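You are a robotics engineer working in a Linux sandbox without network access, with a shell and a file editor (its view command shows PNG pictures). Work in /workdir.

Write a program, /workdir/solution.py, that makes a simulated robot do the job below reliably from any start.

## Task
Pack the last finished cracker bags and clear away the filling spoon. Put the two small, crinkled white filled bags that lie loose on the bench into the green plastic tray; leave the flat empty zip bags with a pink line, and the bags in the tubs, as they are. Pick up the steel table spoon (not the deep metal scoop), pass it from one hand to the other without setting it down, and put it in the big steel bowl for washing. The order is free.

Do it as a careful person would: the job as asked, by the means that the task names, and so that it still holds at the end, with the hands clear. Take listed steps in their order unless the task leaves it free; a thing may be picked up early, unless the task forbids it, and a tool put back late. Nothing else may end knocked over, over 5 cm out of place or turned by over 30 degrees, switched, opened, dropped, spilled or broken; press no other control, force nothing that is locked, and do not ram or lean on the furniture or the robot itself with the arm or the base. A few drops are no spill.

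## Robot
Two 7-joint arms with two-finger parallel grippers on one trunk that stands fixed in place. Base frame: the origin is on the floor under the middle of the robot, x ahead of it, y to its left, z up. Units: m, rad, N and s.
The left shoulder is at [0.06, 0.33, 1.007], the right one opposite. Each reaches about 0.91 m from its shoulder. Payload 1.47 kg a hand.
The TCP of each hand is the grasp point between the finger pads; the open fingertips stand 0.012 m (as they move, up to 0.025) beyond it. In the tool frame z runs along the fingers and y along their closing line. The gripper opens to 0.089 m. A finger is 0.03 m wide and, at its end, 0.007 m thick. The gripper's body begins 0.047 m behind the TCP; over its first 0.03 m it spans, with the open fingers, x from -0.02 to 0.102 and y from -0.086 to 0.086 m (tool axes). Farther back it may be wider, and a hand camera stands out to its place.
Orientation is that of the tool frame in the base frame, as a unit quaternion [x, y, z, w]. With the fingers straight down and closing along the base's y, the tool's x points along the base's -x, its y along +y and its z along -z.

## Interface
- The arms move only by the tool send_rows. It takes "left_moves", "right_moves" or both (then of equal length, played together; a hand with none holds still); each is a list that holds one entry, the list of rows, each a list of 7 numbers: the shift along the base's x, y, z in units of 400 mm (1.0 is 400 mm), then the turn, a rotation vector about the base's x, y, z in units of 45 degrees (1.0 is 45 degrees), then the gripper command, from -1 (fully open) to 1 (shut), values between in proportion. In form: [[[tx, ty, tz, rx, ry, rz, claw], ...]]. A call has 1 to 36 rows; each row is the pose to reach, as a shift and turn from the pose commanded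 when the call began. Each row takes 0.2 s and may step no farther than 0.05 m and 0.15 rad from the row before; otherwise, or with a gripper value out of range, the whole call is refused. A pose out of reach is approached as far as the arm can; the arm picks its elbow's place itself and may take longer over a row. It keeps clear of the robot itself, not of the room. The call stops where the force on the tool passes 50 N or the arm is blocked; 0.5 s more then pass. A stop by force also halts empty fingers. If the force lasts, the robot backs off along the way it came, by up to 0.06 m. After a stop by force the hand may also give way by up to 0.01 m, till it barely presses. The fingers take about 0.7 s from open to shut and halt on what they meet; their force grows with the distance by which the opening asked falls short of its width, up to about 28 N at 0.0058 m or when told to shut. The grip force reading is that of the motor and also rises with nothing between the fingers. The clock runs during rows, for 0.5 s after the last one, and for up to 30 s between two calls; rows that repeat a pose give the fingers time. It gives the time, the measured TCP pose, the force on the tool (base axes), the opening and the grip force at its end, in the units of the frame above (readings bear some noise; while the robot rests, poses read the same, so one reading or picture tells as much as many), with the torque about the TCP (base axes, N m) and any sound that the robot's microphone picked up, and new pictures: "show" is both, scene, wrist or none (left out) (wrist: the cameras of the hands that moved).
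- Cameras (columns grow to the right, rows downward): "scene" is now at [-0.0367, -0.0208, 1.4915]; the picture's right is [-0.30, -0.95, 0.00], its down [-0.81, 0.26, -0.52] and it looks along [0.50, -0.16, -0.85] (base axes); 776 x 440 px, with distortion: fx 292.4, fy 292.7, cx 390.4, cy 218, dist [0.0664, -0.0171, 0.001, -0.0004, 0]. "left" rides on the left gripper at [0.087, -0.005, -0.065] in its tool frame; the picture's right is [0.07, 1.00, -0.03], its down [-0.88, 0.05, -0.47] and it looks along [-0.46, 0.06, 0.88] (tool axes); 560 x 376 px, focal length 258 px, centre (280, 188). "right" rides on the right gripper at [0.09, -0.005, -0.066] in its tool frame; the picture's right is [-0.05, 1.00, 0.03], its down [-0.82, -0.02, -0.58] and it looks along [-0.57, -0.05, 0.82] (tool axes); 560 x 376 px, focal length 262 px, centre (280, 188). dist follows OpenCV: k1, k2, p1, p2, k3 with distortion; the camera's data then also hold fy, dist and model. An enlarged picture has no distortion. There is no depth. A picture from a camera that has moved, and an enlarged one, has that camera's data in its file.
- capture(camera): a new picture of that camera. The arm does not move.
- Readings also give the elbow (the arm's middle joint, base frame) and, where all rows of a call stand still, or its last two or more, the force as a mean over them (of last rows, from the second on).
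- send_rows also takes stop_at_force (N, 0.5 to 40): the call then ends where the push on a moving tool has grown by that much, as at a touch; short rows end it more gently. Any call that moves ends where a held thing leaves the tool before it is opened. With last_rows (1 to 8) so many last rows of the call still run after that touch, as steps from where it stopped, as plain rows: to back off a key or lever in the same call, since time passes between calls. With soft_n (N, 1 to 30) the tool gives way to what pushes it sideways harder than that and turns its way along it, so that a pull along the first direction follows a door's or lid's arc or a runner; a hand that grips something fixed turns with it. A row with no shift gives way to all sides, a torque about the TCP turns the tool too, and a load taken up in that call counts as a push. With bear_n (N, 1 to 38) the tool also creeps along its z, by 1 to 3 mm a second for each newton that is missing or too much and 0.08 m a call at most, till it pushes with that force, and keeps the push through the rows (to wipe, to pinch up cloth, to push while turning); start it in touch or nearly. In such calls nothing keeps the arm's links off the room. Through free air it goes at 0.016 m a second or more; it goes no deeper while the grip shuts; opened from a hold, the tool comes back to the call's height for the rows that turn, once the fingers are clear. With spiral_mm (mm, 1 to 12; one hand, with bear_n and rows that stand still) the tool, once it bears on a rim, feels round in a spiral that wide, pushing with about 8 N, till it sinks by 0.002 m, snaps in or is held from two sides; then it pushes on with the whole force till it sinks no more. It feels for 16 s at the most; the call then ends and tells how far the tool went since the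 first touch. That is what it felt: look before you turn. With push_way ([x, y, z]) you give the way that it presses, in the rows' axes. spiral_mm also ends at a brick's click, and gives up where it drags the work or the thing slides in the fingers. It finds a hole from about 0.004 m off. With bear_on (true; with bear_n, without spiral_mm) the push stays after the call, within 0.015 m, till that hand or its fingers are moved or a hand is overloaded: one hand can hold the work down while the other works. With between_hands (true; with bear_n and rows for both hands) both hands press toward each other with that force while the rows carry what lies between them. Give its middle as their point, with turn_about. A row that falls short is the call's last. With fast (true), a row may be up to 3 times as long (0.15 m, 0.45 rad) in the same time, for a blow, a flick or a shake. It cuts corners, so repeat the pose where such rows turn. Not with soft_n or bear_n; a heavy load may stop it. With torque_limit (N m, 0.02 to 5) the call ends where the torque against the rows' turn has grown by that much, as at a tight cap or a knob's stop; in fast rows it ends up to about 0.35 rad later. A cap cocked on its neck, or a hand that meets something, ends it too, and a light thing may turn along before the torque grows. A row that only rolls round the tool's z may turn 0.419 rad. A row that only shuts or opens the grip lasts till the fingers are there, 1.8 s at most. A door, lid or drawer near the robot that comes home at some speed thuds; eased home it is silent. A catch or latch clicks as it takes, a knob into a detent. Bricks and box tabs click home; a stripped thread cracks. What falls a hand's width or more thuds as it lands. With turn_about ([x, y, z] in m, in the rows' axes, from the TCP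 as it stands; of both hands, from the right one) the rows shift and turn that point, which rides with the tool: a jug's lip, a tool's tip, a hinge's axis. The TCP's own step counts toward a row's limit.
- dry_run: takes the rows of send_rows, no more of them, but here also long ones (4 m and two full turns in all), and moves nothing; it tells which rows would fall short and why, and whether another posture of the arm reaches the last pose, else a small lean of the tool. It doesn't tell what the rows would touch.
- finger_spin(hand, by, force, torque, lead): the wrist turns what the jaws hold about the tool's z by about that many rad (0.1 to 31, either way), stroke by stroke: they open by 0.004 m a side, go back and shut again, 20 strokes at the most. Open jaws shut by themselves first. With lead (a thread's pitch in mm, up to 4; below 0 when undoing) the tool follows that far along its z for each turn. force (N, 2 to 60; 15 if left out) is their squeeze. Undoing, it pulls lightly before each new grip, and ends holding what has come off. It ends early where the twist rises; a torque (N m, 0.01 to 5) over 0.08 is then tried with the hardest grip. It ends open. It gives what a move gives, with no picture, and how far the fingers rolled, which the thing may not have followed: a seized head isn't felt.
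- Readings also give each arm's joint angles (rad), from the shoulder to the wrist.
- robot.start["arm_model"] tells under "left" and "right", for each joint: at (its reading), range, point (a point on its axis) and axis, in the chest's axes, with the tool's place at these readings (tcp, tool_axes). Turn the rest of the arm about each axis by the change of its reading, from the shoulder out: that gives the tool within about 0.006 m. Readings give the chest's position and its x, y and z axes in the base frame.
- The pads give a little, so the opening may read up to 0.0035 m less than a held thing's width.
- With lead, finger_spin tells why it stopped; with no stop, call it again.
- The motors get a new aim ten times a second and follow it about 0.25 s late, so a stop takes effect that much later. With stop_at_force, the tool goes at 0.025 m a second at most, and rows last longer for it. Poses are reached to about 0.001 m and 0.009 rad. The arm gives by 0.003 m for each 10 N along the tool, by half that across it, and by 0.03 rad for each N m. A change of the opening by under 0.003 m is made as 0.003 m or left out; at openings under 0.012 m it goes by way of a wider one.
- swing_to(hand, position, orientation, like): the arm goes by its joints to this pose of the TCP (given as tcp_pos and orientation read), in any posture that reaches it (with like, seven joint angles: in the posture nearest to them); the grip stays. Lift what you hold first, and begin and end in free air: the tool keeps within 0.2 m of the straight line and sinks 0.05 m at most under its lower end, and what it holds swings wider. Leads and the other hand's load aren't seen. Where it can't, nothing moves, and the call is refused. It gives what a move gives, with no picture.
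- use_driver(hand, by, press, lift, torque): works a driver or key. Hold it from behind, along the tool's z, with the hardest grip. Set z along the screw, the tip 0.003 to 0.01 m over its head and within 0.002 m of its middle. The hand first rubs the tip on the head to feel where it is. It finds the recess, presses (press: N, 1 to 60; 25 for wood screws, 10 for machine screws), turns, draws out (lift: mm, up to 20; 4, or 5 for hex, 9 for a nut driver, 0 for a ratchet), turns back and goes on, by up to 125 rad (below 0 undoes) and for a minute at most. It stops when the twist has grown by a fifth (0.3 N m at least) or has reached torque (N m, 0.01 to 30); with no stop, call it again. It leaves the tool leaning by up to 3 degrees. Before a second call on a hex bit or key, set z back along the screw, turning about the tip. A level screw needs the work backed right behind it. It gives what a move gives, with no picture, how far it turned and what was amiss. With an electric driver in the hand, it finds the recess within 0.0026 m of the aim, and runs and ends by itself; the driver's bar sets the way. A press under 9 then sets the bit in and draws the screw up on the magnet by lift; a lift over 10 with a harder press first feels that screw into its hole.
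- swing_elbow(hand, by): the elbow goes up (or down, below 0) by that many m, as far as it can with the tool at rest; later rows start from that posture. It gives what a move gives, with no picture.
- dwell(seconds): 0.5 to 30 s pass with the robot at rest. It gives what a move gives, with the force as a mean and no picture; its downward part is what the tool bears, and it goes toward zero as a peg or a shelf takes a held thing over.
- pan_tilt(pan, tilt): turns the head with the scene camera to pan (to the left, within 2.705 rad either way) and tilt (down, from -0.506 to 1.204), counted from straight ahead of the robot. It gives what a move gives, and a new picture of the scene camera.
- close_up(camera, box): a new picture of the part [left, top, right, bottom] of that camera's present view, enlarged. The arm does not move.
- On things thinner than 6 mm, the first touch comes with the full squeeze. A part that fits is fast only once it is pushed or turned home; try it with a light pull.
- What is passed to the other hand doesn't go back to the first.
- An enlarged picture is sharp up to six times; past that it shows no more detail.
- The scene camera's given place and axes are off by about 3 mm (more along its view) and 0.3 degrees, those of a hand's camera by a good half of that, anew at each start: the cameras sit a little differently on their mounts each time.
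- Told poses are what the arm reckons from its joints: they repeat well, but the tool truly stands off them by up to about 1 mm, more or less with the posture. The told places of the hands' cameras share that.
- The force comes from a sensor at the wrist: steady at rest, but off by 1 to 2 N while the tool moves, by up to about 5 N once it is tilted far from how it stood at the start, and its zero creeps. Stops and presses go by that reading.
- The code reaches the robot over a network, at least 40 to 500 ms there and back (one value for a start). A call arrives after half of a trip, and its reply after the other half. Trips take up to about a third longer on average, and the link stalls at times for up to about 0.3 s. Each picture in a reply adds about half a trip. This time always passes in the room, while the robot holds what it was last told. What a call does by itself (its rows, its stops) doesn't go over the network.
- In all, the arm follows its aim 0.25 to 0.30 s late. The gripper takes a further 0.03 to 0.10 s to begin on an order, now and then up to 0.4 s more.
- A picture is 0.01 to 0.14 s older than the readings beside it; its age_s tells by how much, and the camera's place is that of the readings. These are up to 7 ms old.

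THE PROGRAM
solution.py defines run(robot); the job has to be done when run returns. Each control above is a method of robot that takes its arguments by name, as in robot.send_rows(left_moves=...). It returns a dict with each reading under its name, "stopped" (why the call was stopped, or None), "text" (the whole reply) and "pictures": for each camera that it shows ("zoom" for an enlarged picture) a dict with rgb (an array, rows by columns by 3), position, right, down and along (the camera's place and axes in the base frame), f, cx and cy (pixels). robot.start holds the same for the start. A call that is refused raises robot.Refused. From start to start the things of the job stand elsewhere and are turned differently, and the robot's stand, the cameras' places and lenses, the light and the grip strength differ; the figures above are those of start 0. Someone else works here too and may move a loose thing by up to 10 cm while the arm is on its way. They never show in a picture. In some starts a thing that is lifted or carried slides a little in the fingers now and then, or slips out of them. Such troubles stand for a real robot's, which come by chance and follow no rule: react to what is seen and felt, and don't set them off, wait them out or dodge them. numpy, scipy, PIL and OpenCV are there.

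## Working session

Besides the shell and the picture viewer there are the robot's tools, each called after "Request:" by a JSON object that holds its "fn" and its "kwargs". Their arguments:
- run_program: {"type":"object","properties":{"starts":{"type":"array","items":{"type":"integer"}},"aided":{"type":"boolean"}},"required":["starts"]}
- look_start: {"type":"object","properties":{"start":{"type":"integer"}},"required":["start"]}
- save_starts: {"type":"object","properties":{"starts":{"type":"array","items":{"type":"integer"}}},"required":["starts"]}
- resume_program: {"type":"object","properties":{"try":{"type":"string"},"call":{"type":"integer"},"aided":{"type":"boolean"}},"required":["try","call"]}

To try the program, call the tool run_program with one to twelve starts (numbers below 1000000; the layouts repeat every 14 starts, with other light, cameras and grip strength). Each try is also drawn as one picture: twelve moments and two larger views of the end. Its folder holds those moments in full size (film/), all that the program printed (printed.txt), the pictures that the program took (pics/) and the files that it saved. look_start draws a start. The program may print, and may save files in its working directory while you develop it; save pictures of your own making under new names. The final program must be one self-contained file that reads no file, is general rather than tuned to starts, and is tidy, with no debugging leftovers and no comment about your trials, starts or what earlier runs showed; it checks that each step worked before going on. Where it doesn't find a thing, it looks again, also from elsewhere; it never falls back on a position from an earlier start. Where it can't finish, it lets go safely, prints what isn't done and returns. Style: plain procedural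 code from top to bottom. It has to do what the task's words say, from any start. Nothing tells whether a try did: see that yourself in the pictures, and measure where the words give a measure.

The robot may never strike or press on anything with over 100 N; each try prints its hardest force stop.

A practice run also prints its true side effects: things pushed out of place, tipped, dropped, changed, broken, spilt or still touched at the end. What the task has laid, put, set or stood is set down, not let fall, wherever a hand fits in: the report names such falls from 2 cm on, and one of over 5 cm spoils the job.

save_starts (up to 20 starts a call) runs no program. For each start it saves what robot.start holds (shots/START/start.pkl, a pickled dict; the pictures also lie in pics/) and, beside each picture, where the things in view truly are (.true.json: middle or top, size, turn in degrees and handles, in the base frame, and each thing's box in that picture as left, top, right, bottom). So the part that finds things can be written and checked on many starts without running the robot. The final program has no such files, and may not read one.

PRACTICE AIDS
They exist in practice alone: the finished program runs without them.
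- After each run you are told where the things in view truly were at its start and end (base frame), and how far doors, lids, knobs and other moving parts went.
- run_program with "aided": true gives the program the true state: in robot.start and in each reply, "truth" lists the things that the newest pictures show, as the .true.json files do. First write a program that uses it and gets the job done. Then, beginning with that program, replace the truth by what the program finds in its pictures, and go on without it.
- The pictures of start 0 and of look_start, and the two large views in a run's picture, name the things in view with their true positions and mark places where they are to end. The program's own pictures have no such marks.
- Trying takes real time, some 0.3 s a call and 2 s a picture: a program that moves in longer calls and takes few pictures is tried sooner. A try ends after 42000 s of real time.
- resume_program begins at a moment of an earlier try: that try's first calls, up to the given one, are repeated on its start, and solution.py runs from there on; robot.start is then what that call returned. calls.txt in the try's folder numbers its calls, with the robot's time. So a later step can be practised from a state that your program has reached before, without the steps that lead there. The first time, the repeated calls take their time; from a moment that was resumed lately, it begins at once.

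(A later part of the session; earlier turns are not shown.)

View /tmp/sc0.png

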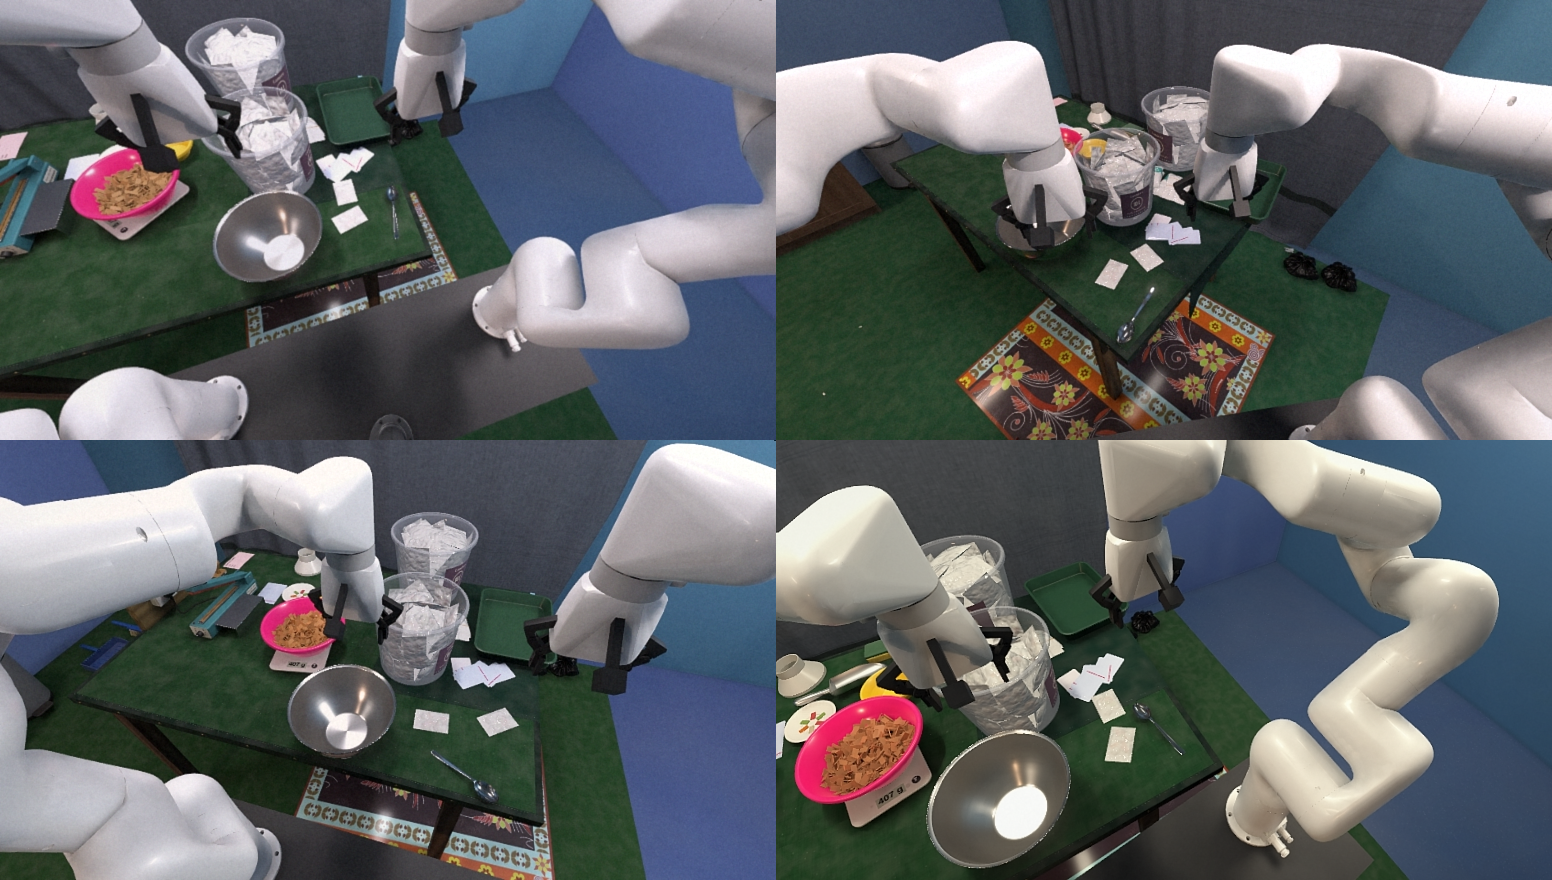

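View /tmp/sc1.png

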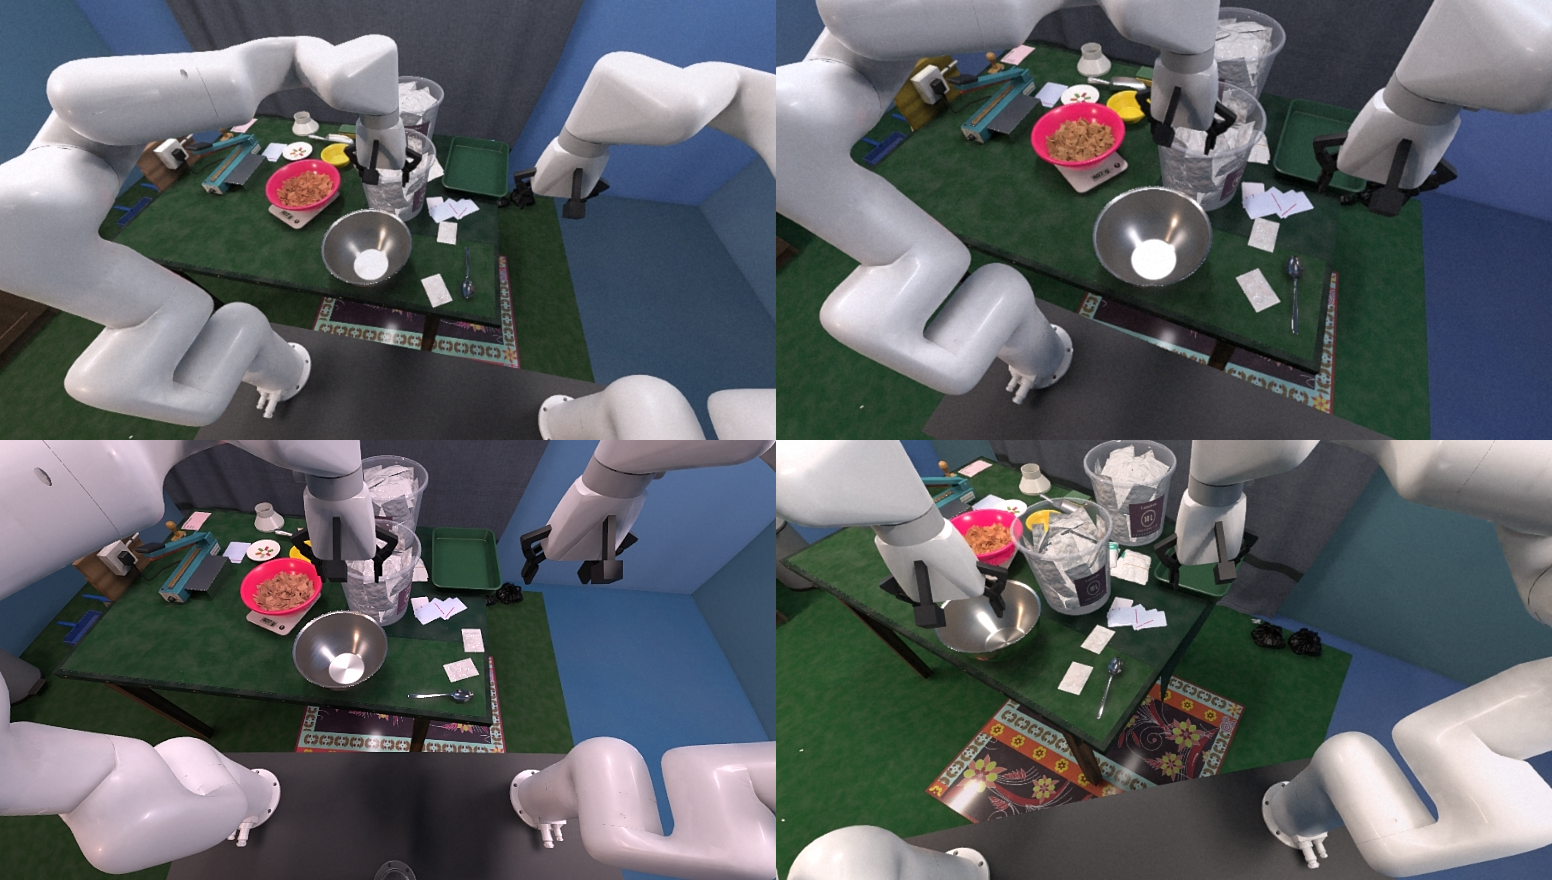

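View /tmp/sc2.png

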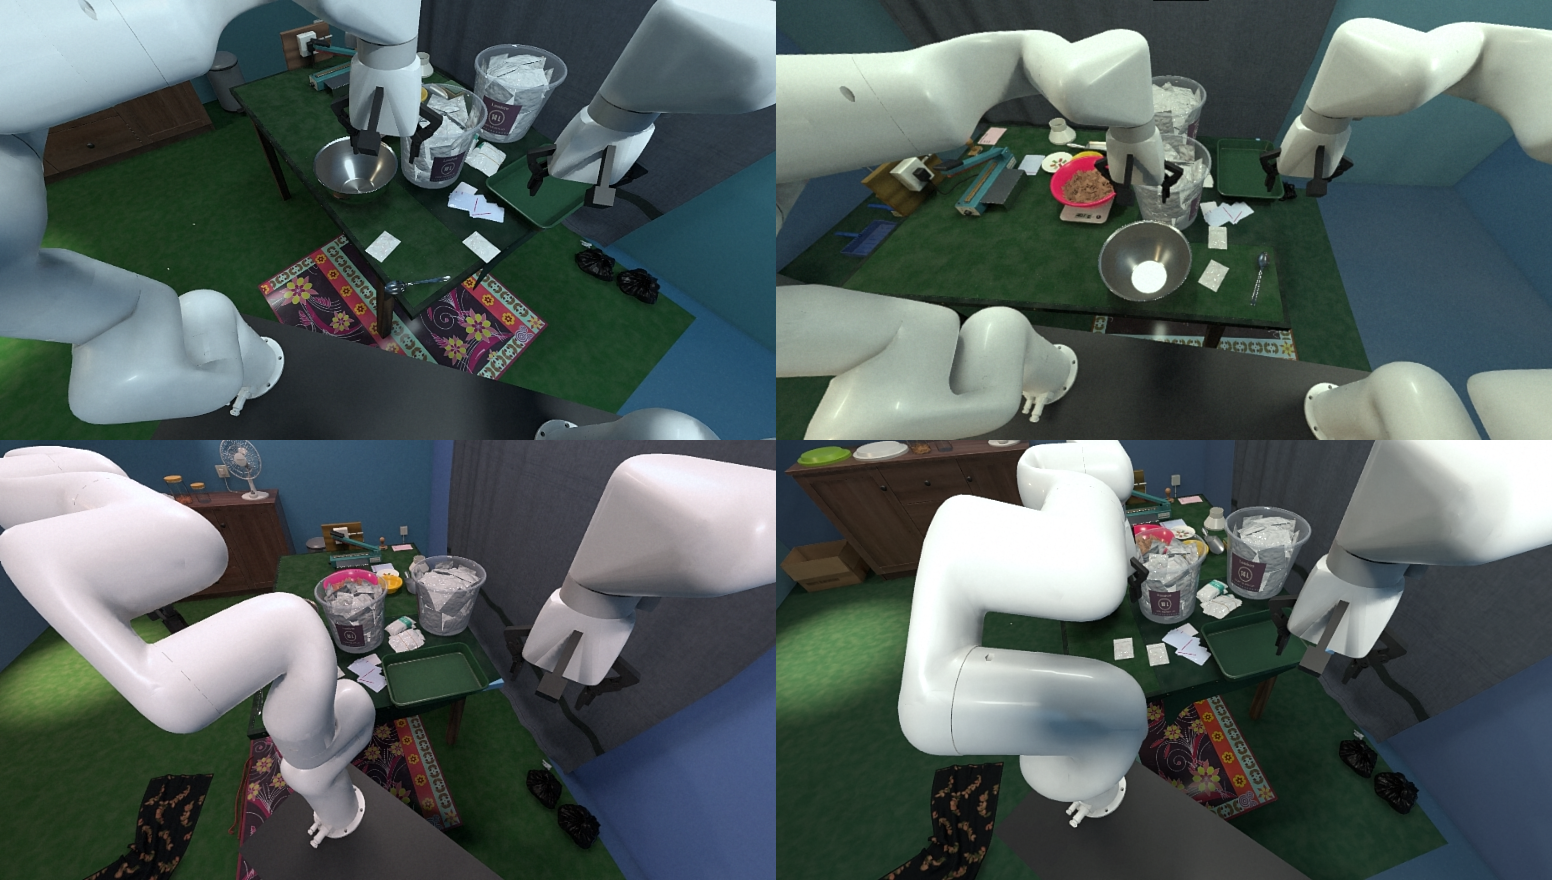

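View /tmp/sc3.png

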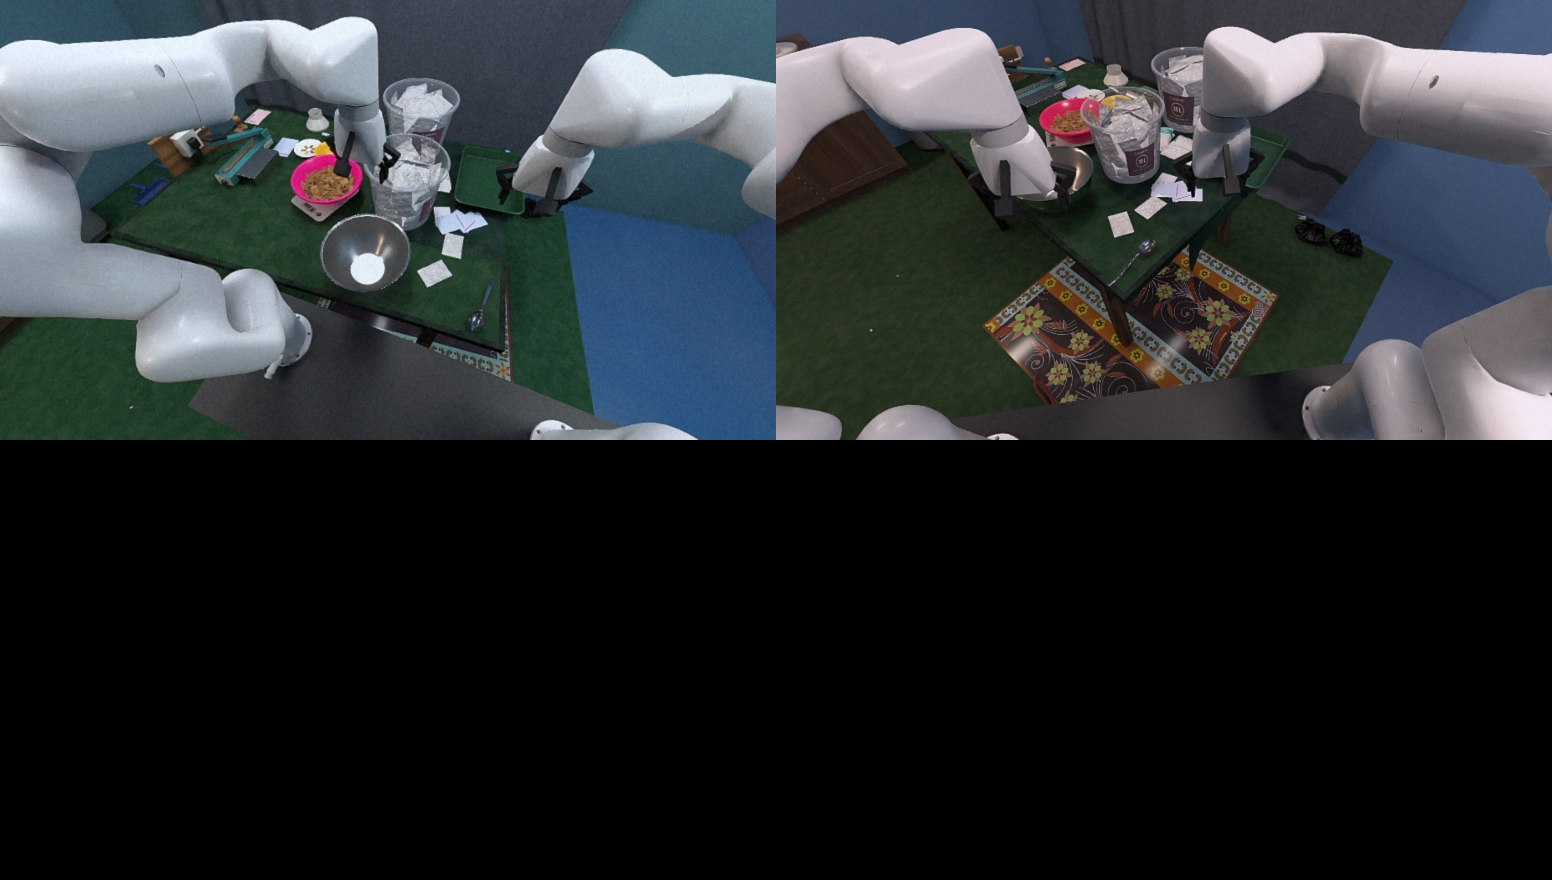

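```bash
cd /workdir; python3 -c "
from PIL import Image
for g,ids in enumerate([[0,1,2],[3,4,7],[10,11,13]]):
    im=Image.new('RGB',(560*3,376*2))
    for k,i in enumerate(ids):
        im.paste(Image.open(f'/workdir/shots/{i}/pics/000_left.png'),(k*560,0))
        im.paste(Image.open(f'/workdir/shots/{i}/pics/000_right.png'),(k*560,376))
    im.save(f'/tmp/h{g}.png')
"
python3 -c "
import pickle,numpy as np
from scipy.spatial.transform import Rotation as R
for s in range(14):
    st=pickle.load(open(f'/workdir/shots/{s}/start.pkl','rb'))
    print(s,st['left_joint angles'],st['right_joint angles'],st['left_orientation'],st['right_orientation'])
for s in range(14):
    st=pickle.load(open(f'/workdir/shots/{s}/start.pkl','rb'))
    for h in ['left','right']:
        Rm=R.from_quat(st[h+'_orientation']).as_matrix(); p=st['pictures'][h]
        print(s,h,np.round(Rm.T@(p['position']-st[h+'_tcp_pos']),4),np.round(Rm.T@p['along'],2),np.round(Rm.T@p['right'],2),p['f'],[k for k in p if k in('dist','fy')])
"
```

```text
0 [1.112, -0.469, -0.419, 1.909, -0.183, 1.665, -2.423] [1.056, -0.618, -0.4, 2.082, -0.227, 1.637, -2.431] [-0.002, 1.0, -0.001, -0.001] [0.0, 1.0, 0.0, 0.0]
1 [0.84, -0.269, -0.171, 1.904, -0.045, 1.503, -2.464] [1.628, -0.627, -0.915, 1.995, -0.483, 1.564, -2.32] [0.0, 1.0, 0.0, 0.0] [0.0, 1.0, 0.0, 0.0]
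2 [0.543, -0.346, -0.164, 2.068, -0.056, 1.414, -2.745] [1.054, -0.449, -0.379, 1.967, -0.162, 1.593, -2.436] [0.0, 1.0, -0.001, 0.001] [0.0, 1.0, 0.0, 0.0]
3 [0.681, -0.108, 0.051, 1.798, 0.005, 1.452, -2.409] [1.468, -0.852, -0.74, 2.051, -0.543, 1.759, -2.328] [-0.001, 1.0, 0.0, 0.0] [-0.001, 1.0, 0.001, 0.001]
4 [1.637, -0.398, -0.984, 1.953, -0.33, 1.428, -2.398] [1.559, -0.707, -0.874, 2.084, -0.524, 1.559, -2.316] [-0.002, 1.0, 0.0, -0.001] [0.0, 1.0, 0.001, 0.001]
5 [1.607, -0.522, -0.944, 2.023, -0.421, 1.456, -2.354] [0.969, -0.342, -0.297, 1.986, -0.099, 1.484, -2.445] [-0.002, 1.0, 0.001, 0.0] [0.0, 1.0, 0.0, 0.0]
6 [0.717, -0.223, -0.054, 1.812, -0.012, 1.552, -2.477] [1.365, -0.819, -0.677, 2.0, -0.489, 1.806, -2.398] [0.0, 1.0, 0.0, 0.0] [0.002, 1.0, 0.001, -0.001]
7 [1.246, -0.506, -0.703, 2.068, -0.321, 1.478, -2.503] [1.625, -0.632, -0.909, 1.993, -0.485, 1.569, -2.32] [0.0, 1.0, 0.0, 0.0] [0.0, 1.0, 0.001, 0.001]
8 [0.883, -0.286, -0.222, 1.789, -0.061, 1.634, -2.475] [1.595, -0.665, -0.88, 2.004, -0.496, 1.599, -2.321] [0.001, 1.0, 0.0, 0.0] [0.0, 1.0, 0.0, 0.0]
9 [1.173, -0.45, -0.476, 2.096, -0.201, 1.45, -2.379] [1.585, -0.548, -0.908, 1.984, -0.422, 1.522, -2.363] [0.0, 1.0, -0.001, 0.001] [0.0, 1.0, 0.0, 0.0]
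10 [-1.503, -0.223, -0.038, 1.744, -0.009, 1.62, 1.599] [0.876, -0.04, 0.073, 1.482, 0.003, 1.698, -2.19] [0.0, 1.0, 0.001, 0.0] [0.0, 1.0, 0.001, 0.001]
11 [-1.14, -0.614, 0.52, 2.168, 0.29, 1.524, 2.424] [0.874, -0.056, 0.079, 1.553, 0.005, 1.644, -2.189] [0.001, 1.0, 0.001, 0.0] [0.0, 1.0, -0.001, -0.001]
12 [0.768, -0.475, -0.386, 2.159, -0.175, 1.431, -2.695] [0.834, -0.164, -0.325, 1.96, -0.054, 1.337, -2.615] [-0.001, 1.0, 0.001, -0.001] [-0.001, 1.0, 0.0, 0.0]
13 [1.639, -0.691, -0.916, 2.035, -0.531, 1.574, -2.288] [1.337, -0.265, -0.771, 1.981, -0.19, 1.358, -2.517] [-0.002, 1.0, 0.001, 0.0] [0.0, 1.0, -0.001, 0.0]
0 left [ 0.088  -0.0044 -0.0634] [-0.46  0.06  0.88] [ 0.07  1.   -0.03] 258.4 []
0 right [ 0.089  -0.0037 -0.0659] [-0.57 -0.05  0.82] [-0.05  1.    0.03] 261.9 []
1 left [ 0.0902 -0.0024 -0.065 ] [-0.5  -0.02  0.87] [-0.02  1.    0.02] 272.7 []
1 right [ 0.0856 -0.0029 -0.0674] [-0.49 -0.02  0.87] [-0.05  1.   -0.  ] 257.8 []
2 left [ 0.0864 -0.0034 -0.0672] [-0.59  0.02  0.81] [0.06 1.   0.03] 297.5 []
2 right [ 0.0864 -0.0032 -0.0671] [-0.46  0.02  0.89] [ 0.01  1.   -0.02] 304.6 []
3 left [ 0.085  -0.0007 -0.0677] [-0.46 -0.05  0.89] [-0.04  1.    0.04] 256.5 []
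3 right [ 0.0861  0.0072 -0.0678] [-0.56 -0.07  0.83] [-0.06  1.    0.04] 247.8 []
4 left [ 0.0866 -0.0043 -0.0642] [-0.53 -0.04  0.85] [-0.07  1.    0.  ] 270.4 []
4 right [ 0.0896  0.0057 -0.0655] [-0.58  0.06  0.81] [ 0.05  1.   -0.04] 284.6 []
5 left [ 0.088  -0.0016 -0.0659] [-0.45  0.    0.89] [0.01 1.   0.01] 259.5 []
5 right [ 0.0857  0.0038 -0.0651] [-0.46  0.01  0.89] [-0.08  1.   -0.06] 271.6 []
6 left [ 0.0897 -0.0013 -0.0698] [-0.45 -0.    0.89] [-0.04  1.   -0.01] 285.7 []
6 right [ 0.0843  0.0015 -0.0663] [-0.56 -0.04  0.82] [-0.1   1.   -0.02] 247.7 []
7 left [ 0.0882  0.0054 -0.0687] [-0.53 -0.    0.85] [-0.07  1.   -0.04] 257.4 []
7 right [ 0.0902  0.0015 -0.0688] [-0.44  0.01  0.9 ] [0.08 1.   0.03] 273.4 []
8 left [ 0.0842  0.0038 -0.0634] [-0.51  0.02  0.86] [-0.05  1.   -0.05] 260.0 []
8 right [ 0.0854  0.0043 -0.0648] [-0.5  -0.03  0.86] [0.03 1.   0.06] 248.1 []
9 left [ 0.0905 -0.0036 -0.0662] [-0.5  -0.01  0.87] [0.05 1.   0.05] 308.0 []
9 right [ 0.0884 -0.0022 -0.0695] [-0.58 -0.03  0.81] [0.04 1.   0.07] 288.5 []
10 left [ 0.0868 -0.0044 -0.0677] [-0.59 -0.01  0.81] [-0.02  1.   -0.01] 276.6 []
10 right [ 0.0906  0.0004 -0.0662] [-0.45  0.03  0.89] [ 0.    1.   -0.03] 277.3 []
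11 left [ 0.0893  0.0018 -0.0641] [-0.5   0.05  0.87] [-0.03  1.   -0.08] 257.6 []
11 right [ 0.0877  0.005  -0.064 ] [-0.53  0.03  0.85] [ 0.    1.   -0.03] 288.6 []
12 left [ 0.0845 -0.0013 -0.0654] [-0.49 -0.02  0.87] [0.07 1.   0.07] 302.7 []
12 right [ 0.0845  0.0059 -0.0646] [-0.48 -0.06  0.88] [-0.09  1.    0.02] 260.5 []
13 left [ 0.0911 -0.0043 -0.0636] [-0.45  0.03  0.89] [0.07 1.   0.  ] 292.1 []
13 right [ 0.0923  0.0004 -0.0673] [-0.55  0.03  0.84] [-0.01  1.   -0.04] 278.0 []
```

View /tmp/h0.png

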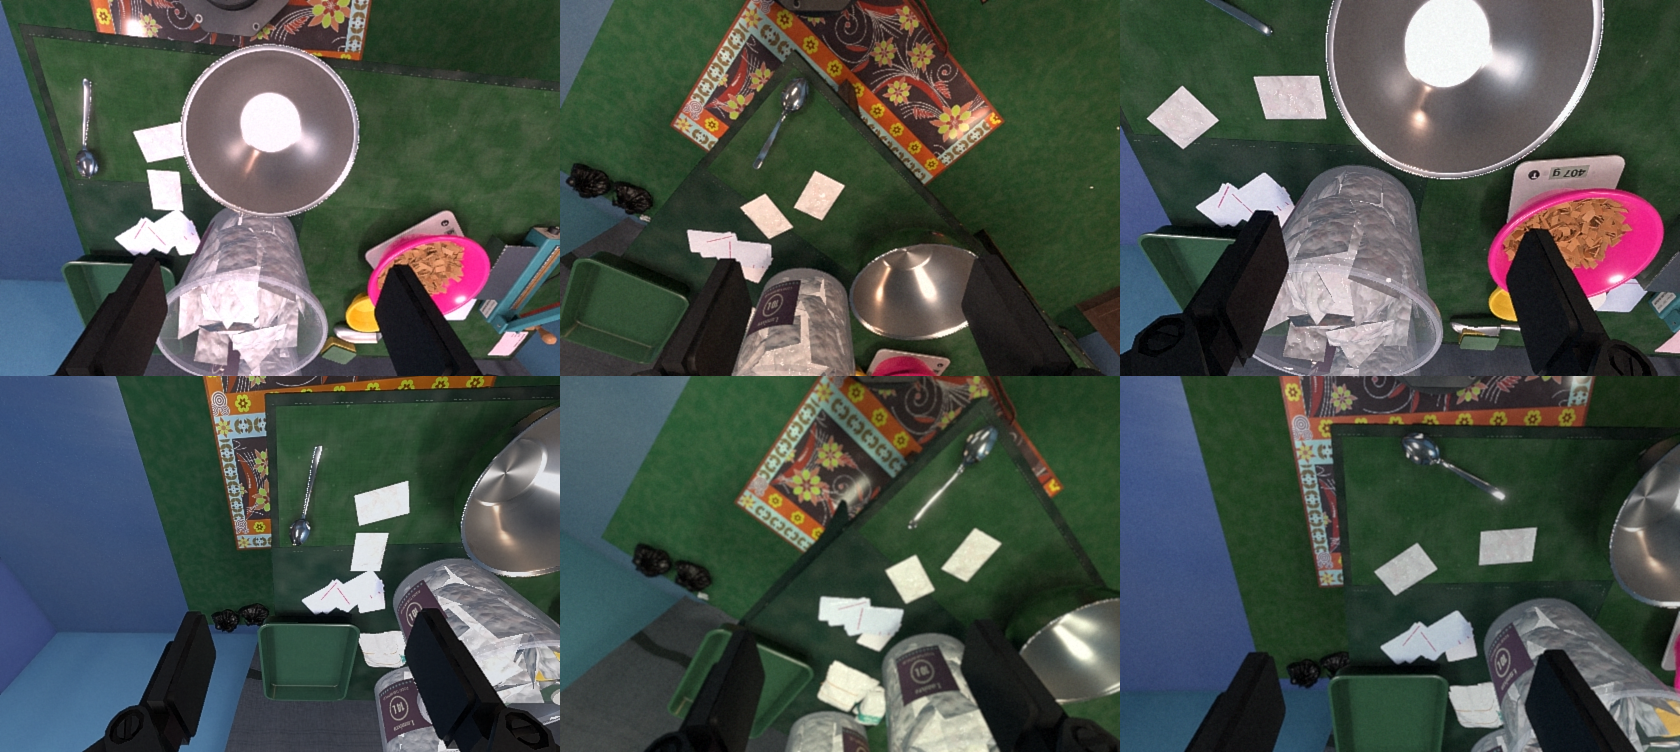

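View /tmp/h2.png

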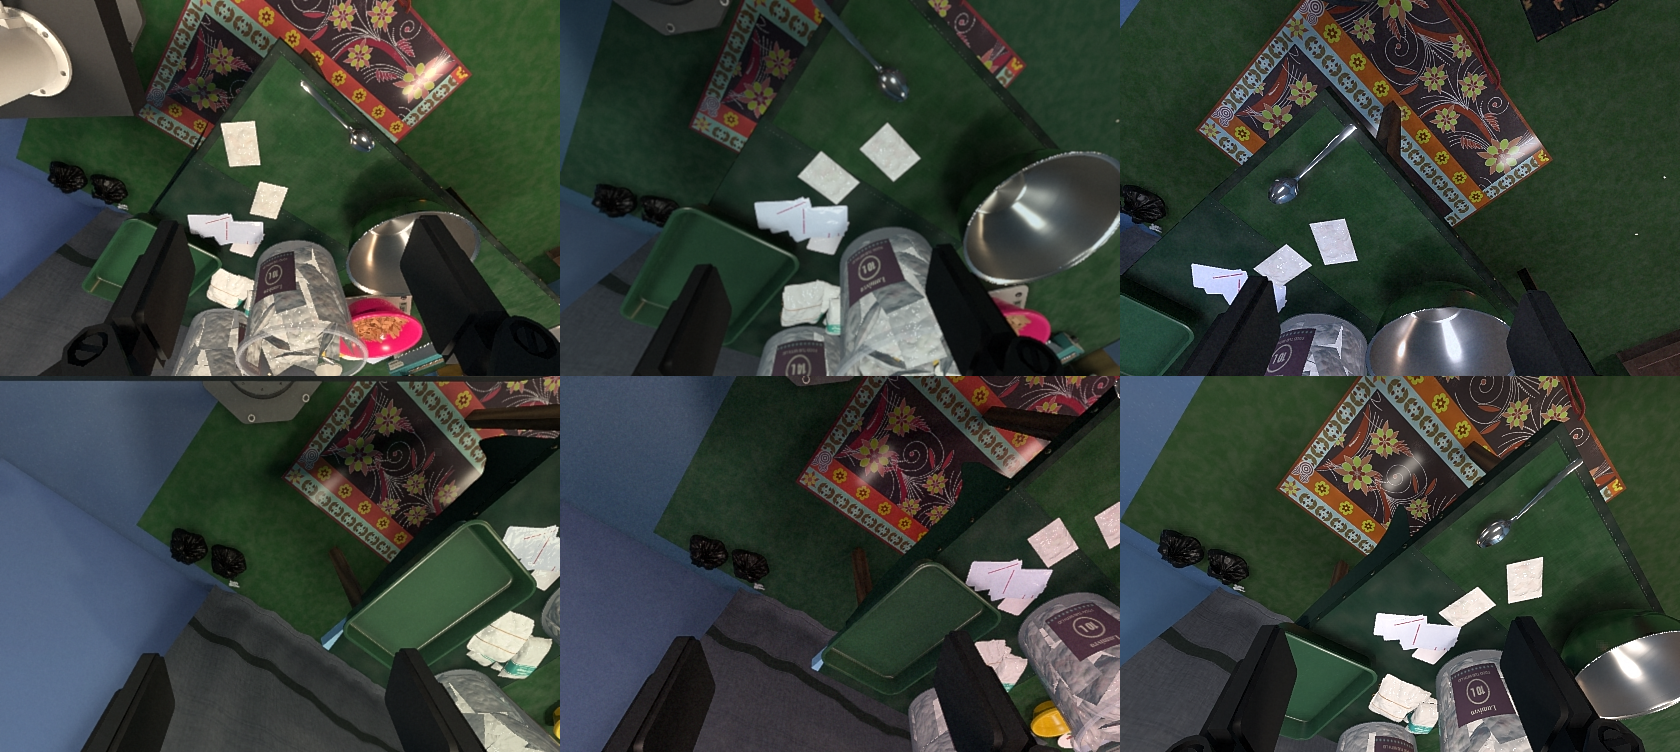

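Request:
{"fn": "save_starts", "kwargs": {"starts": [14,15,16,17,18,19,20,21,22,23,24,25,26,27,38,39,52,53,1000,5003]}}

```text
shots/14: start.pkl, pics/000_scene.true.json, pics/000_right.true.json, pics/000_left.true.json
shots/15: start.pkl, pics/000_scene.true.json, pics/000_right.true.json, pics/000_left.true.json
shots/16: start.pkl, pics/000_scene.true.json, pics/000_right.true.json, pics/000_left.true.json
shots/17: start.pkl, pics/000_scene.true.json, pics/000_right.true.json, pics/000_left.true.json
shots/18: start.pkl, pics/000_scene.true.json, pics/000_right.true.json, pics/000_left.true.json
shots/19: start.pkl, pics/000_scene.true.json, pics/000_right.true.json, pics/000_left.true.json
shots/20: start.pkl, pics/000_scene.true.json, pics/000_right.true.json, pics/000_left.true.json
shots/21: start.pkl, pics/000_scene.true.json, pics/000_right.true.json, pics/000_left.true.json
shots/22: start.pkl, pics/000_scene.true.json, pics/000_right.true.json, pics/000_left.true.json
shots/23: start.pkl, pics/000_scene.true.json, pics/000_right.true.json, pics/000_left.true.json
shots/24: start.pkl, pics/000_scene.true.json, pics/000_right.true.json, pics/000_left.true.json
shots/25: start.pkl, pics/000_scene.true.json, pics/000_right.true.json, pics/000_left.true.json
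shots/26: start.pkl, pics/000_scene.true.json, pics/000_right.true.json, pics/000_left.true.json
shots/27: start.pkl, pics/000_scene.true.json, pics/000_right.true.json, pics/000_left.true.json
shots/38: start.pkl, pics/000_scene.true.json, pics/000_right.true.json, pics/000_left.true.json
shots/39: start.pkl, pics/000_scene.true.json, pics/000_right.true.json, pics/000_left.true.json
shots/52: start.pkl, pics/000_scene.true.json, pics/000_right.true.json, pics/000_left.true.json
shots/53: start.pkl, pics/000_scene.true.json, pics/000_right.true.json, pics/000_left.true.json
shots/1000: start.pkl, pics/000_scene.true.json, pics/000_right.true.json, pics/000_left.true.json
shots/5003: start.pkl, pics/000_scene.true.json, pics/000_right.true.json, pics/000_left.true.json
```

```bash
cd /workdir; cat > /workdir/lay.py <<'E'
import json,pickle,sys
for s in map(int,sys.argv[1:]):
    st=pickle.load(open(f'/workdir/shots/{s}/start.pkl','rb'))
    out=[];seen=set()
    for c in ['scene','left','right']:
        for t in json.load(open(f'/workdir/shots/{s}/pics/000_{c}.true.json'))['things']:
            if 'mixed' in t['name'] or 'zip' in t['name'] or 'steel mix' in t['name']: continue
            k=(t['name'],tuple(t.get('centre',t.get('top'))))
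            if k in seen: continue
            seen.add(k); out.append(f"{t['name'].split()[-1]}{list(k[1])} {t['yaw']:.0f} {t['size'][0]} t{t.get('tilt','')}")
    print(s,s%14,st['left_tcp_pos'],' | '.join(out))
E
python3 lay.py 0 14 1 15 2 16 10 24 38 52 11 25 39 53 1000 6 5003 5 2>&1
```

```text
0 0 [0.3577, 0.1615, 1.1513] bag[0.439, -0.039, 0.733] 15 0.062 t0 | tray[0.894, -0.175, 0.727] -1 0.317 t | bag[0.545, -0.049, 0.733] -91 0.062 t0 | spoon[0.428, -0.177, 0.732] -13 0.189 t0 | bowl[0.393, 0.162, 0.727] -13 0.089 t
14 0 [0.378, 0.1021, 1.103] bag[0.439, -0.039, 0.733] 15 0.062 t0 | tray[0.894, -0.175, 0.727] -1 0.317 t | bag[0.545, -0.049, 0.733] -91 0.062 t0 | spoon[0.428, -0.177, 0.732] -13 0.189 t0 | bowl[0.393, 0.162, 0.727] -13 0.089 t
1 1 [0.3799, 0.0947, 1.1102] bag[0.568, 0.039, 0.726] 59 0.062 t0 | tray[0.89, -0.469, 0.72] -36 0.317 t | bag[0.615, -0.069, 0.726] 119 0.062 t0 | spoon[0.43, -0.023, 0.725] 146 0.189 t0 | bowl[0.718, 0.225, 0.72] -59 0.089 t
15 1 [0.3763, 0.1093, 1.1005] bag[0.568, 0.039, 0.726] 59 0.062 t0 | tray[0.89, -0.469, 0.72] -36 0.317 t | bag[0.615, -0.069, 0.726] 119 0.062 t0 | spoon[0.43, -0.023, 0.725] 146 0.189 t0 | bowl[0.718, 0.225, 0.72] -59 0.089 t
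2 2 [0.4164, 0.2023, 1.0771] bag[0.489, 0.04, 0.724] 5 0.062 t0 | tray[0.932, -0.165, 0.718] 0 0.317 t | bag[0.535, -0.133, 0.724] 37 0.062 t0 | spoon[0.362, -0.06, 0.723] -118 0.189 t0 | bowl[0.404, 0.254, 0.718] 177 0.089 t
16 2 [0.374, 0.1173, 1.0796] bag[0.489, 0.04, 0.724] 5 0.062 t0 | tray[0.932, -0.165, 0.718] 0 0.317 t | bag[0.535, -0.133, 0.724] 37 0.062 t0 | spoon[0.362, -0.06, 0.723] -118 0.189 t0 | bowl[0.404, 0.254, 0.718] 177 0.089 t
10 10 [0.0686, 0.7306, 1.1523] bag[0.228, 0.648, 0.739] 93 0.062 t0 | tray[0.581, 0.376, 0.733] -41 0.317 t | bag[0.368, 0.693, 0.739] 72 0.062 t0 | spoon[0.178, 0.83, 0.738] 47 0.189 t0
24 10 [0.3603, 0.5298, 1.1079] bag[0.228, 0.648, 0.739] 93 0.062 t0 | tray[0.581, 0.376, 0.733] -41 0.317 t | bag[0.368, 0.693, 0.739] 72 0.062 t0
38 10 [0.0687, 0.7307, 1.1239] bag[0.228, 0.648, 0.739] 93 0.062 t0 | tray[0.581, 0.376, 0.733] -41 0.317 t | bag[0.368, 0.693, 0.739] 72 0.062 t0 | spoon[0.178, 0.83, 0.738] 47 0.189 t0
52 10 [0.0686, 0.7304, 1.1079] bag[0.228, 0.648, 0.739] 93 0.062 t0 | tray[0.581, 0.376, 0.733] -41 0.317 t | bag[0.368, 0.693, 0.739] 72 0.062 t0 | spoon[0.178, 0.83, 0.738] 47 0.189 t0
11 11 [0.3618, 0.4595, 1.0845] bag[0.446, 0.579, 0.74] -47 0.062 t0 | tray[0.705, 0.205, 0.734] -39 0.317 t | bag[0.488, 0.469, 0.74] -45 0.062 t0 | spoon[0.286, 0.53, 0.738] 45 0.189 t1 | bowl[0.542, 0.804, 0.734] -52 0.089 t
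25 11 [0.3834, 0.5018, 1.1019] bag[0.446, 0.579, 0.74] -47 0.062 t0 | tray[0.705, 0.205, 0.734] -39 0.317 t | bag[0.488, 0.469, 0.74] -45 0.062 t0 | spoon[0.286, 0.53, 0.738] 45 0.189 t1 | bowl[0.542, 0.804, 0.734] -52 0.089 t
39 11 [0.4149, 0.4984, 1.1186] bag[0.446, 0.579, 0.74] -47 0.062 t0 | tray[0.705, 0.205, 0.734] -39 0.317 t | bag[0.488, 0.469, 0.74] -45 0.062 t0 | spoon[0.286, 0.53, 0.738] 45 0.189 t1 | bowl[0.542, 0.804, 0.734] -52 0.089 t
53 11 [0.3618, 0.5288, 1.1423] bag[0.446, 0.579, 0.74] -47 0.062 t0 | tray[0.705, 0.205, 0.734] -39 0.317 t | bag[0.488, 0.469, 0.74] -45 0.062 t0 | spoon[0.286, 0.53, 0.738] 45 0.189 t1 | bowl[0.542, 0.804, 0.734] -52 0.089 t
1000 6 [0.3905, 0.0303, 1.0856] bag[0.417, -0.203, 0.721] 17 0.062 t0 | tray[0.907, -0.269, 0.715] 176 0.317 t | bag[0.53, -0.255, 0.721] -90 0.062 t0 | spoon[0.33, -0.133, 0.72] -91 0.189 t0 | bowl[0.426, 0.15, 0.715] -7 0.089 t
6 6 [0.3828, 0.0832, 1.1285] bag[0.417, -0.203, 0.721] 17 0.062 t0 | tray[0.907, -0.269, 0.715] 176 0.317 t | bag[0.53, -0.255, 0.721] -90 0.062 t0 | spoon[0.33, -0.133, 0.72] -91 0.189 t0 | bowl[0.426, 0.15, 0.715] -7 0.089 t
5003 5 [0.3633, 0.1469, 1.1233] bag[0.368, -0.048, 0.726] 135 0.062 t0 | tray[0.893, -0.125, 0.72] 0 0.317 t | bag[0.524, -0.03, 0.726] 90 0.062 t0 | spoon[0.392, -0.13, 0.725] 11 0.189 t0 | bowl[0.36, 0.207, 0.72] -5 0.089 t
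5 5 [0.4297, 0.1708, 1.0604] bag[0.368, -0.048, 0.726] 135 0.062 t0 | tray[0.893, -0.125, 0.72] 0 0.317 t | bag[0.524, -0.03, 0.726] 90 0.062 t0 | spoon[0.392, -0.13, 0.725] 11 0.189 t0 | bowl[0.36, 0.207, 0.72] -5 0.089 t
```

```bash
mkdir -p /workdir/dev; cd /workdir/dev; cat > base.py <<'E'
import numpy as np, cv2, pickle
from scipy.spatial.transform import Rotation as Rot
S={}
def keep(r):
    S.update({k:v for k,v in r.items() if k!='pictures'}); return r
def pose(h):
    return np.array(S[h+'_tcp_pos'],float), Rot.from_quat(S[h+'_orientation']).as_matrix()
CLAW={'left':-1.0,'right':-1.0}
def claw_of(w): return float(np.clip(1-2*w/0.089,-1,1))
def down(yaw=0.0,pitch=0.0,roll=0.0):
    # yaw about base z; pitch>0 leans the fingers toward -tool x (away from the camera side)
    R0=np.array([[-1,0,0],[0,1,0],[0,0,-1.]])
    return Rot.from_euler('z',yaw).as_matrix()@R0@Rot.from_euler('y',-pitch).as_matrix()@Rot.from_euler('x',roll).as_matrix()
def rows_to(h,p,R,n=None,step=0.04,turn=0.12):
    p0,R0=pose(h); d=np.array(p)-p0; rv=Rot.from_matrix(R@R0.T).as_rotvec()
    n=n or max(1,int(np.ceil(max(np.linalg.norm(d)/step,np.linalg.norm(rv)/turn))))
    return [[*(d*k/n/0.4),*(rv*k/n/(np.pi/4)),CLAW[h]] for k in range(1,n+1)]
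def move(robot,h,p,R=None,step=0.04,**kw):
    if R is None: R=pose(h)[1]
    while True:
        rows=rows_to(h,p,R,step=step)
        r=keep(robot.send_rows(**{h+'_moves':[[[float(x) for x in q] for q in rows[:36]]]},**kw))
        if len(rows)<=36 or r['stopped']: break
    pe,Re=pose(h)
    print(h,'move',np.round(p,3),'err',np.round(pe-p,4),round(np.linalg.norm(Rot.from_matrix(Re@R.T).as_rotvec()),3),'stop',r['stopped'],'F',r[h+'_contact_force'],'w',r[h+'_width'],'q',r[h+'_joint angles'])
    return r
def grip(robot,h,w,n=1,**kw):
    CLAW[h]=claw_of(w)
    r=keep(robot.send_rows(**{h+'_moves':[[[0,0,0,0,0,0,CLAW[h]]]*n]},**kw))
    print(h,'grip',w,'->',r[h+'_width'],r[h+'_grasp_force'],'F',r[h+'_contact_force'],r['stopped'])
    return r
def project(pic,P):
    P=np.asarray(P,float)-pic['position']
    x,y,z=P@pic['right'],P@pic['down'],P@pic['along']
    x,y=x/z,y/z
    if 'dist' in pic:
        k1,k2,p1,p2,k3=pic['dist']; r2=x*x+y*y; g=1+k1*r2+k2*r2**2+k3*r2**3
        x,y=x*g+2*p1*x*y+p2*(r2+2*x*x),y*g+p1*(r2+2*y*y)+2*p2*x*y
    return np.stack([pic['cx']+pic['f']*x,pic['cy']+pic.get('fy',pic['f'])*y],-1)
def zoom(robot,cam,pic,P,half):
    u,v=project(pic,P); H,W=pic['rgb'].shape[:2]
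    box=[int(max(0,u-half*W/H)),int(max(0,v-half)),int(min(W,u+half*W/H)),int(min(H,v+half))]
    r=keep(robot.close_up(camera=cam,box=box)); return r['pictures']['zoom']
def thing(r,name): return [t for t in r['truth'] if t['name']==name]
E
cat > e1.py <<'E'
def run(robot):
    st=keep(robot.start)
    print(type(st['truth']), [t['name'] for t in st['truth']])
    bags=thing(st,'fresh cracker bag'); sp=thing(st,'spoon')[0]; tray=thing(st,'green tray')[0]
    sc=st['pictures']['scene']
    z=zoom(robot,'scene',sc,[0.5,-0.08,0.73],50); print({k:(v if k!='rgb' else v.shape) for k,v in z.items()}); print(S['text'])
    zoom(robot,'scene',sc,[0.85,0.0,0.78],70)
    zoom(robot,'right',st['pictures']['right'],sp['centre'],60)
    b=bags[0]; c=np.array(b['centre']); yaw=np.radians(b['yaw']+90); yaw=(yaw+np.pi/2)%np.pi-np.pi/2
    print(robot.dry_run(right_moves=[[[1.4,0,-0.8,0,0,0,-1]]])['text'])
    print(robot.dry_run(right_moves=[[[1.15,0,-0.9,0,-0.7,0,-1]]]))
    move(robot,'right',[0.40,-0.10,0.95],down(0),show='wrist')
    move(robot,'right',[0.40,-0.10,0.85],down(0),show='wrist')
    # touch the bench with open, half and shut fingers
    for w in [0.089,0.06,0.03,0.0]:
        grip(robot,'right',w)
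        move(robot,'right',[0.34,-0.10,0.76],down(0))
        r=move(robot,'right',[0.34,-0.10,0.72],down(0),stop_at_force=4,step=0.01)
        print(r['text'])
        move(robot,'right',[0.34,-0.10,0.78],down(0))
    r=keep(robot.capture(camera='scene')); zoom(robot,'scene',r['pictures']['scene'],[0.34,-0.1,0.8],50)
    grip(robot,'right',0.089)
    move(robot,'right',[0.40,-0.12,0.85],down(0))
    yaw=np.radians(b['yaw']-90)
    move(robot,'right',c+[0,0,0.1],down(yaw),show='both')
    move(robot,'right',c+[0,0,0.015],down(yaw),show='wrist',step=0.02)
    for w in [0.075,0.068,0.064,0.060,0.056,0.052]:
        grip(robot,'right',w)
    move(robot,'right',c+[0,0,0.08],down(yaw),show='both',step=0.02)
    r=keep(robot.dwell(seconds=1)); print(r['text'])
    r=keep(robot.capture(camera='scene')); zoom(robot,'scene',r['pictures']['scene'],c+[0,0,0.07],40)
    grip(robot,'right',0.0,n=4,show='wrist')
    move(robot,'right',c+[0,0,0.017],down(yaw),step=0.02)
    grip(robot,'right',0.089)
    move(robot,'right',c+[0,0,0.1],down(yaw),show='wrist')
E
cat base.py e1.py > ../solution.py
```

```text
(no output)
```

Request:
{"fn": "run_program", "kwargs": {"starts": [0], "aided": true}}

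```text
start 0: the program ran to its end; ended at 52 s after 43 calls; force stops 0; side effects: none; picture: runs/003_start0/film.png
truly, at the start (base frame, m): fresh cracker bag middle [0.439, -0.039, 0.733], turned 15.0 degrees; green tray top [0.894, -0.175, 0.727], turned -1.0 degrees; fresh cracker bag middle [0.545, -0.049, 0.733], turned -91.0 degrees; spoon middle [0.428, -0.177, 0.732], turned -13.0 degrees; mixing bowl top [0.393, 0.162, 0.727], turned -13.0 degrees; mixed cracker bag middle [0.589, 0.184, 0.911], turned -111.0 degrees; mixed cracker bag middle [0.569, 0.117, 0.888], turned -78.0 degrees; mixed cracker bag middle [0.626, 0.124, 0.911], turned -92.0 degrees; mixed cracker bag middle [0.627, 0.092, 0.92], turned 153.0 degrees; mixed cracker bag middle [0.632, 0.182, 0.917], turned -172.0 degrees; steel mixing bowl middle [0.393, 0.162, 0.785], turned -13.0 degrees; mixed cracker bag middle [0.581, 0.177, 0.854], turned -124.0 degrees; mixed cracker bag middle [0.598, 0.153, 0.863], turned -80.0 degrees; mixed cracker bag middle [0.636, 0.129, 0.892], turned 151.0 degrees; mixed cracker bag middle [0.613, 0.055, 0.876], turned -41.0 degrees; mixed cracker bag middle [0.659, 0.226, 0.89], turned -168.0 degrees
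truly, at the end (base frame, m): fresh cracker bag middle [0.465, -0.03, 0.734]; green tray top [0.894, -0.175, 0.727], turned -1.0 degrees; fresh cracker bag middle [0.545, -0.049, 0.733], turned -91.0 degrees; spoon middle [0.427, -0.179, 0.732], turned -12.0 degrees; mixing bowl top [0.395, 0.148, 0.727], turned -13.0 degrees; steel mixing bowl middle [0.395, 0.148, 0.785], turned -13.0 degrees; mixed cracker bag middle [0.58, 0.104, 0.823], turned -85.0 degrees; mixed cracker bag middle [0.613, 0.055, 0.876], turned -41.0 degrees; mixed cracker bag middle [0.628, 0.051, 0.825], turned -25.0 degrees; mixed cracker bag middle [0.569, 0.117, 0.888], turned -78.0 degrees; mixed cracker bag middle [0.614, 0.08, 0.757], turned 59.0 degrees; empty zip bag middle [0.646, -0.053, 0.723], its own corners [[0.642, 0.003, 0.724], [0.593, -0.033, 0.724], [0.647, -0.107, 0.723], [0.697, -0.071, 0.723]], 100% lying open; empty zip bag middle [0.651, -0.059, 0.726], its own corners [[0.652, -0.002, 0.726], [0.6, -0.035, 0.725], [0.649, -0.113, 0.726], [0.701, -0.08, 0.727]], 100% lying open; mixed cracker bag middle [0.578, 0.145, 0.772], turned -98.0 degrees; empty zip bag middle [0.659, -0.049, 0.724], its own corners [[0.662, -0.106, 0.723], [0.712, -0.069, 0.723], [0.657, 0.005, 0.725], [0.608, -0.032, 0.725]], 100% lying open; mixed cracker bag middle [0.662, 0.041, 0.772], turned -4.0 degrees
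 row's line, as far along as the tool got
right move [ 0.34 -0.1   0.78] err [-0.0002  0.0003  0.0001] 0.007 stop None F [-0.2, -0.2, 0.1] w 0.0 q [1.161, 0.04, -0.466, 2.639, 0.054, 0.466, -2.496]
right grip 0.089 -> 0.0889 0.0 F [-0.1, 0.0, -0.1] None
right move [ 0.4  -0.12  0.85] err [-0.0003  0.0004  0.    ] 0.004 stop None F [-0.2, 0.0, 0.1] w 0.0889 q [1.075, -0.056, -0.52, 2.466, -0.047, 0.724, -2.55]
right move [ 0.439 -0.039  0.833] err [-0.0004 -0.0002 -0.0005] 0.004 stop None F [-0.6, -0.3, 0.2] w 0.0889 q [1.182, 0.255, -0.541, 2.183, 0.199, 0.75, -1.323]
right move [ 0.439 -0.039  0.748] err [ 0.0004  0.0005 -0.0001] 0.003 stop None F [-0.4, 0.5, 0.7] w 0.0889 q [1.087, 0.456, -0.419, 2.201, 0.347, 0.546, -1.428]
right grip 0.075 -> 0.0749 0.1 F [-0.1, 0.9, 0.6] None
right grip 0.068 -> 0.0679 0.0 F [-0.2, 1.1, 0.5] None
right grip 0.064 -> 0.064 0.1 F [-0.3, 0.9, 0.2] None
right grip 0.06 -> 0.0601 0.1 F [-0.2, 0.8, 0.6] None
right grip 0.056 -> 0.053 0.3 F [-0.3, 0.8, 0.5] None
right grip 0.052 -> 0.0503 0.3 F [0.0, 0.8, 1.0] None
right move [ 0.439 -0.039  0.813] err [ 0.0002 -0.0011 -0.0002] 0.003 stop None F [0.2, -0.3, -0.1] w 0.0503 q [1.159, 0.295, -0.515, 2.199, 0.23, 0.696, -1.351]
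time: 40.0
left_tcp_pos: [0.3578, 0.1614, 1.1512]
left_orientation: [-0.002, 1.0, -0.001, -0.001]
left_contact_force: [-0.1, -0.6, 0.0]
left_mean force: [-0.13, -0.56, -0.02]
left_ft_torque: [0.08, -0.02, 0.01]
left_width: 0.0889
left_grasp_force: 0.1
left_joint angles: [1.11, -0.469, -0.419, 1.909, -0.183, 1.665, -2.423]
left_elbow: [0.0389, 0.4199, 1.29]
right_tcp_pos: [0.4392, -0.04, 0.8124]
right_orientation: [0.607, 0.795, 0.0, -0.002]
right_contact_force: [-0.1, -0.1, 0.1]
right_mean force: [-0.14, -0.02, 0.14]
right_ft_torque: [0.02, -0.02, 0.0]
right_width: 0.0503
right_grasp_force: 0.8
right_joint angles: [1.159, 0.297, -0.515, 2.197, 0.232, 0.696, -1.351]
right_elbow: [0.1359, -0.2218, 1.274]
chest position: [-0.0, 0.0, 1.0072]
chest axes: [[1.0, 0.0, 0.0], [0.0, 1.0, 0.0], [0.0, 0.0, 1.0]]
head pan, tilt: [-0.309, 1.018]
right grip 0.0 -> 0.0023 12.5 F [-0.3, -0.1, 0.1] None
right move [ 0.439 -0.039  0.75 ] err [0.0012 0.0019 0.0046] 0.011 stop None F [-1.1, -0.4, 8.3] w 0.0023 q [1.126, 0.445, -0.457, 2.203, 0.36, 0.557, -1.428]
right grip 0.089 -> 0.0889 0.0 F [-0.1, 0.0, 0.4] None
right move [ 0.439 -0.039  0.833] err [-0.0019 -0.0013 -0.0053] 0.006 stop None F [0.0, 0.5, -0.1] w 0.0889 q [1.173, 0.258, -0.529, 2.194, 0.202, 0.737, -1.323]
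```

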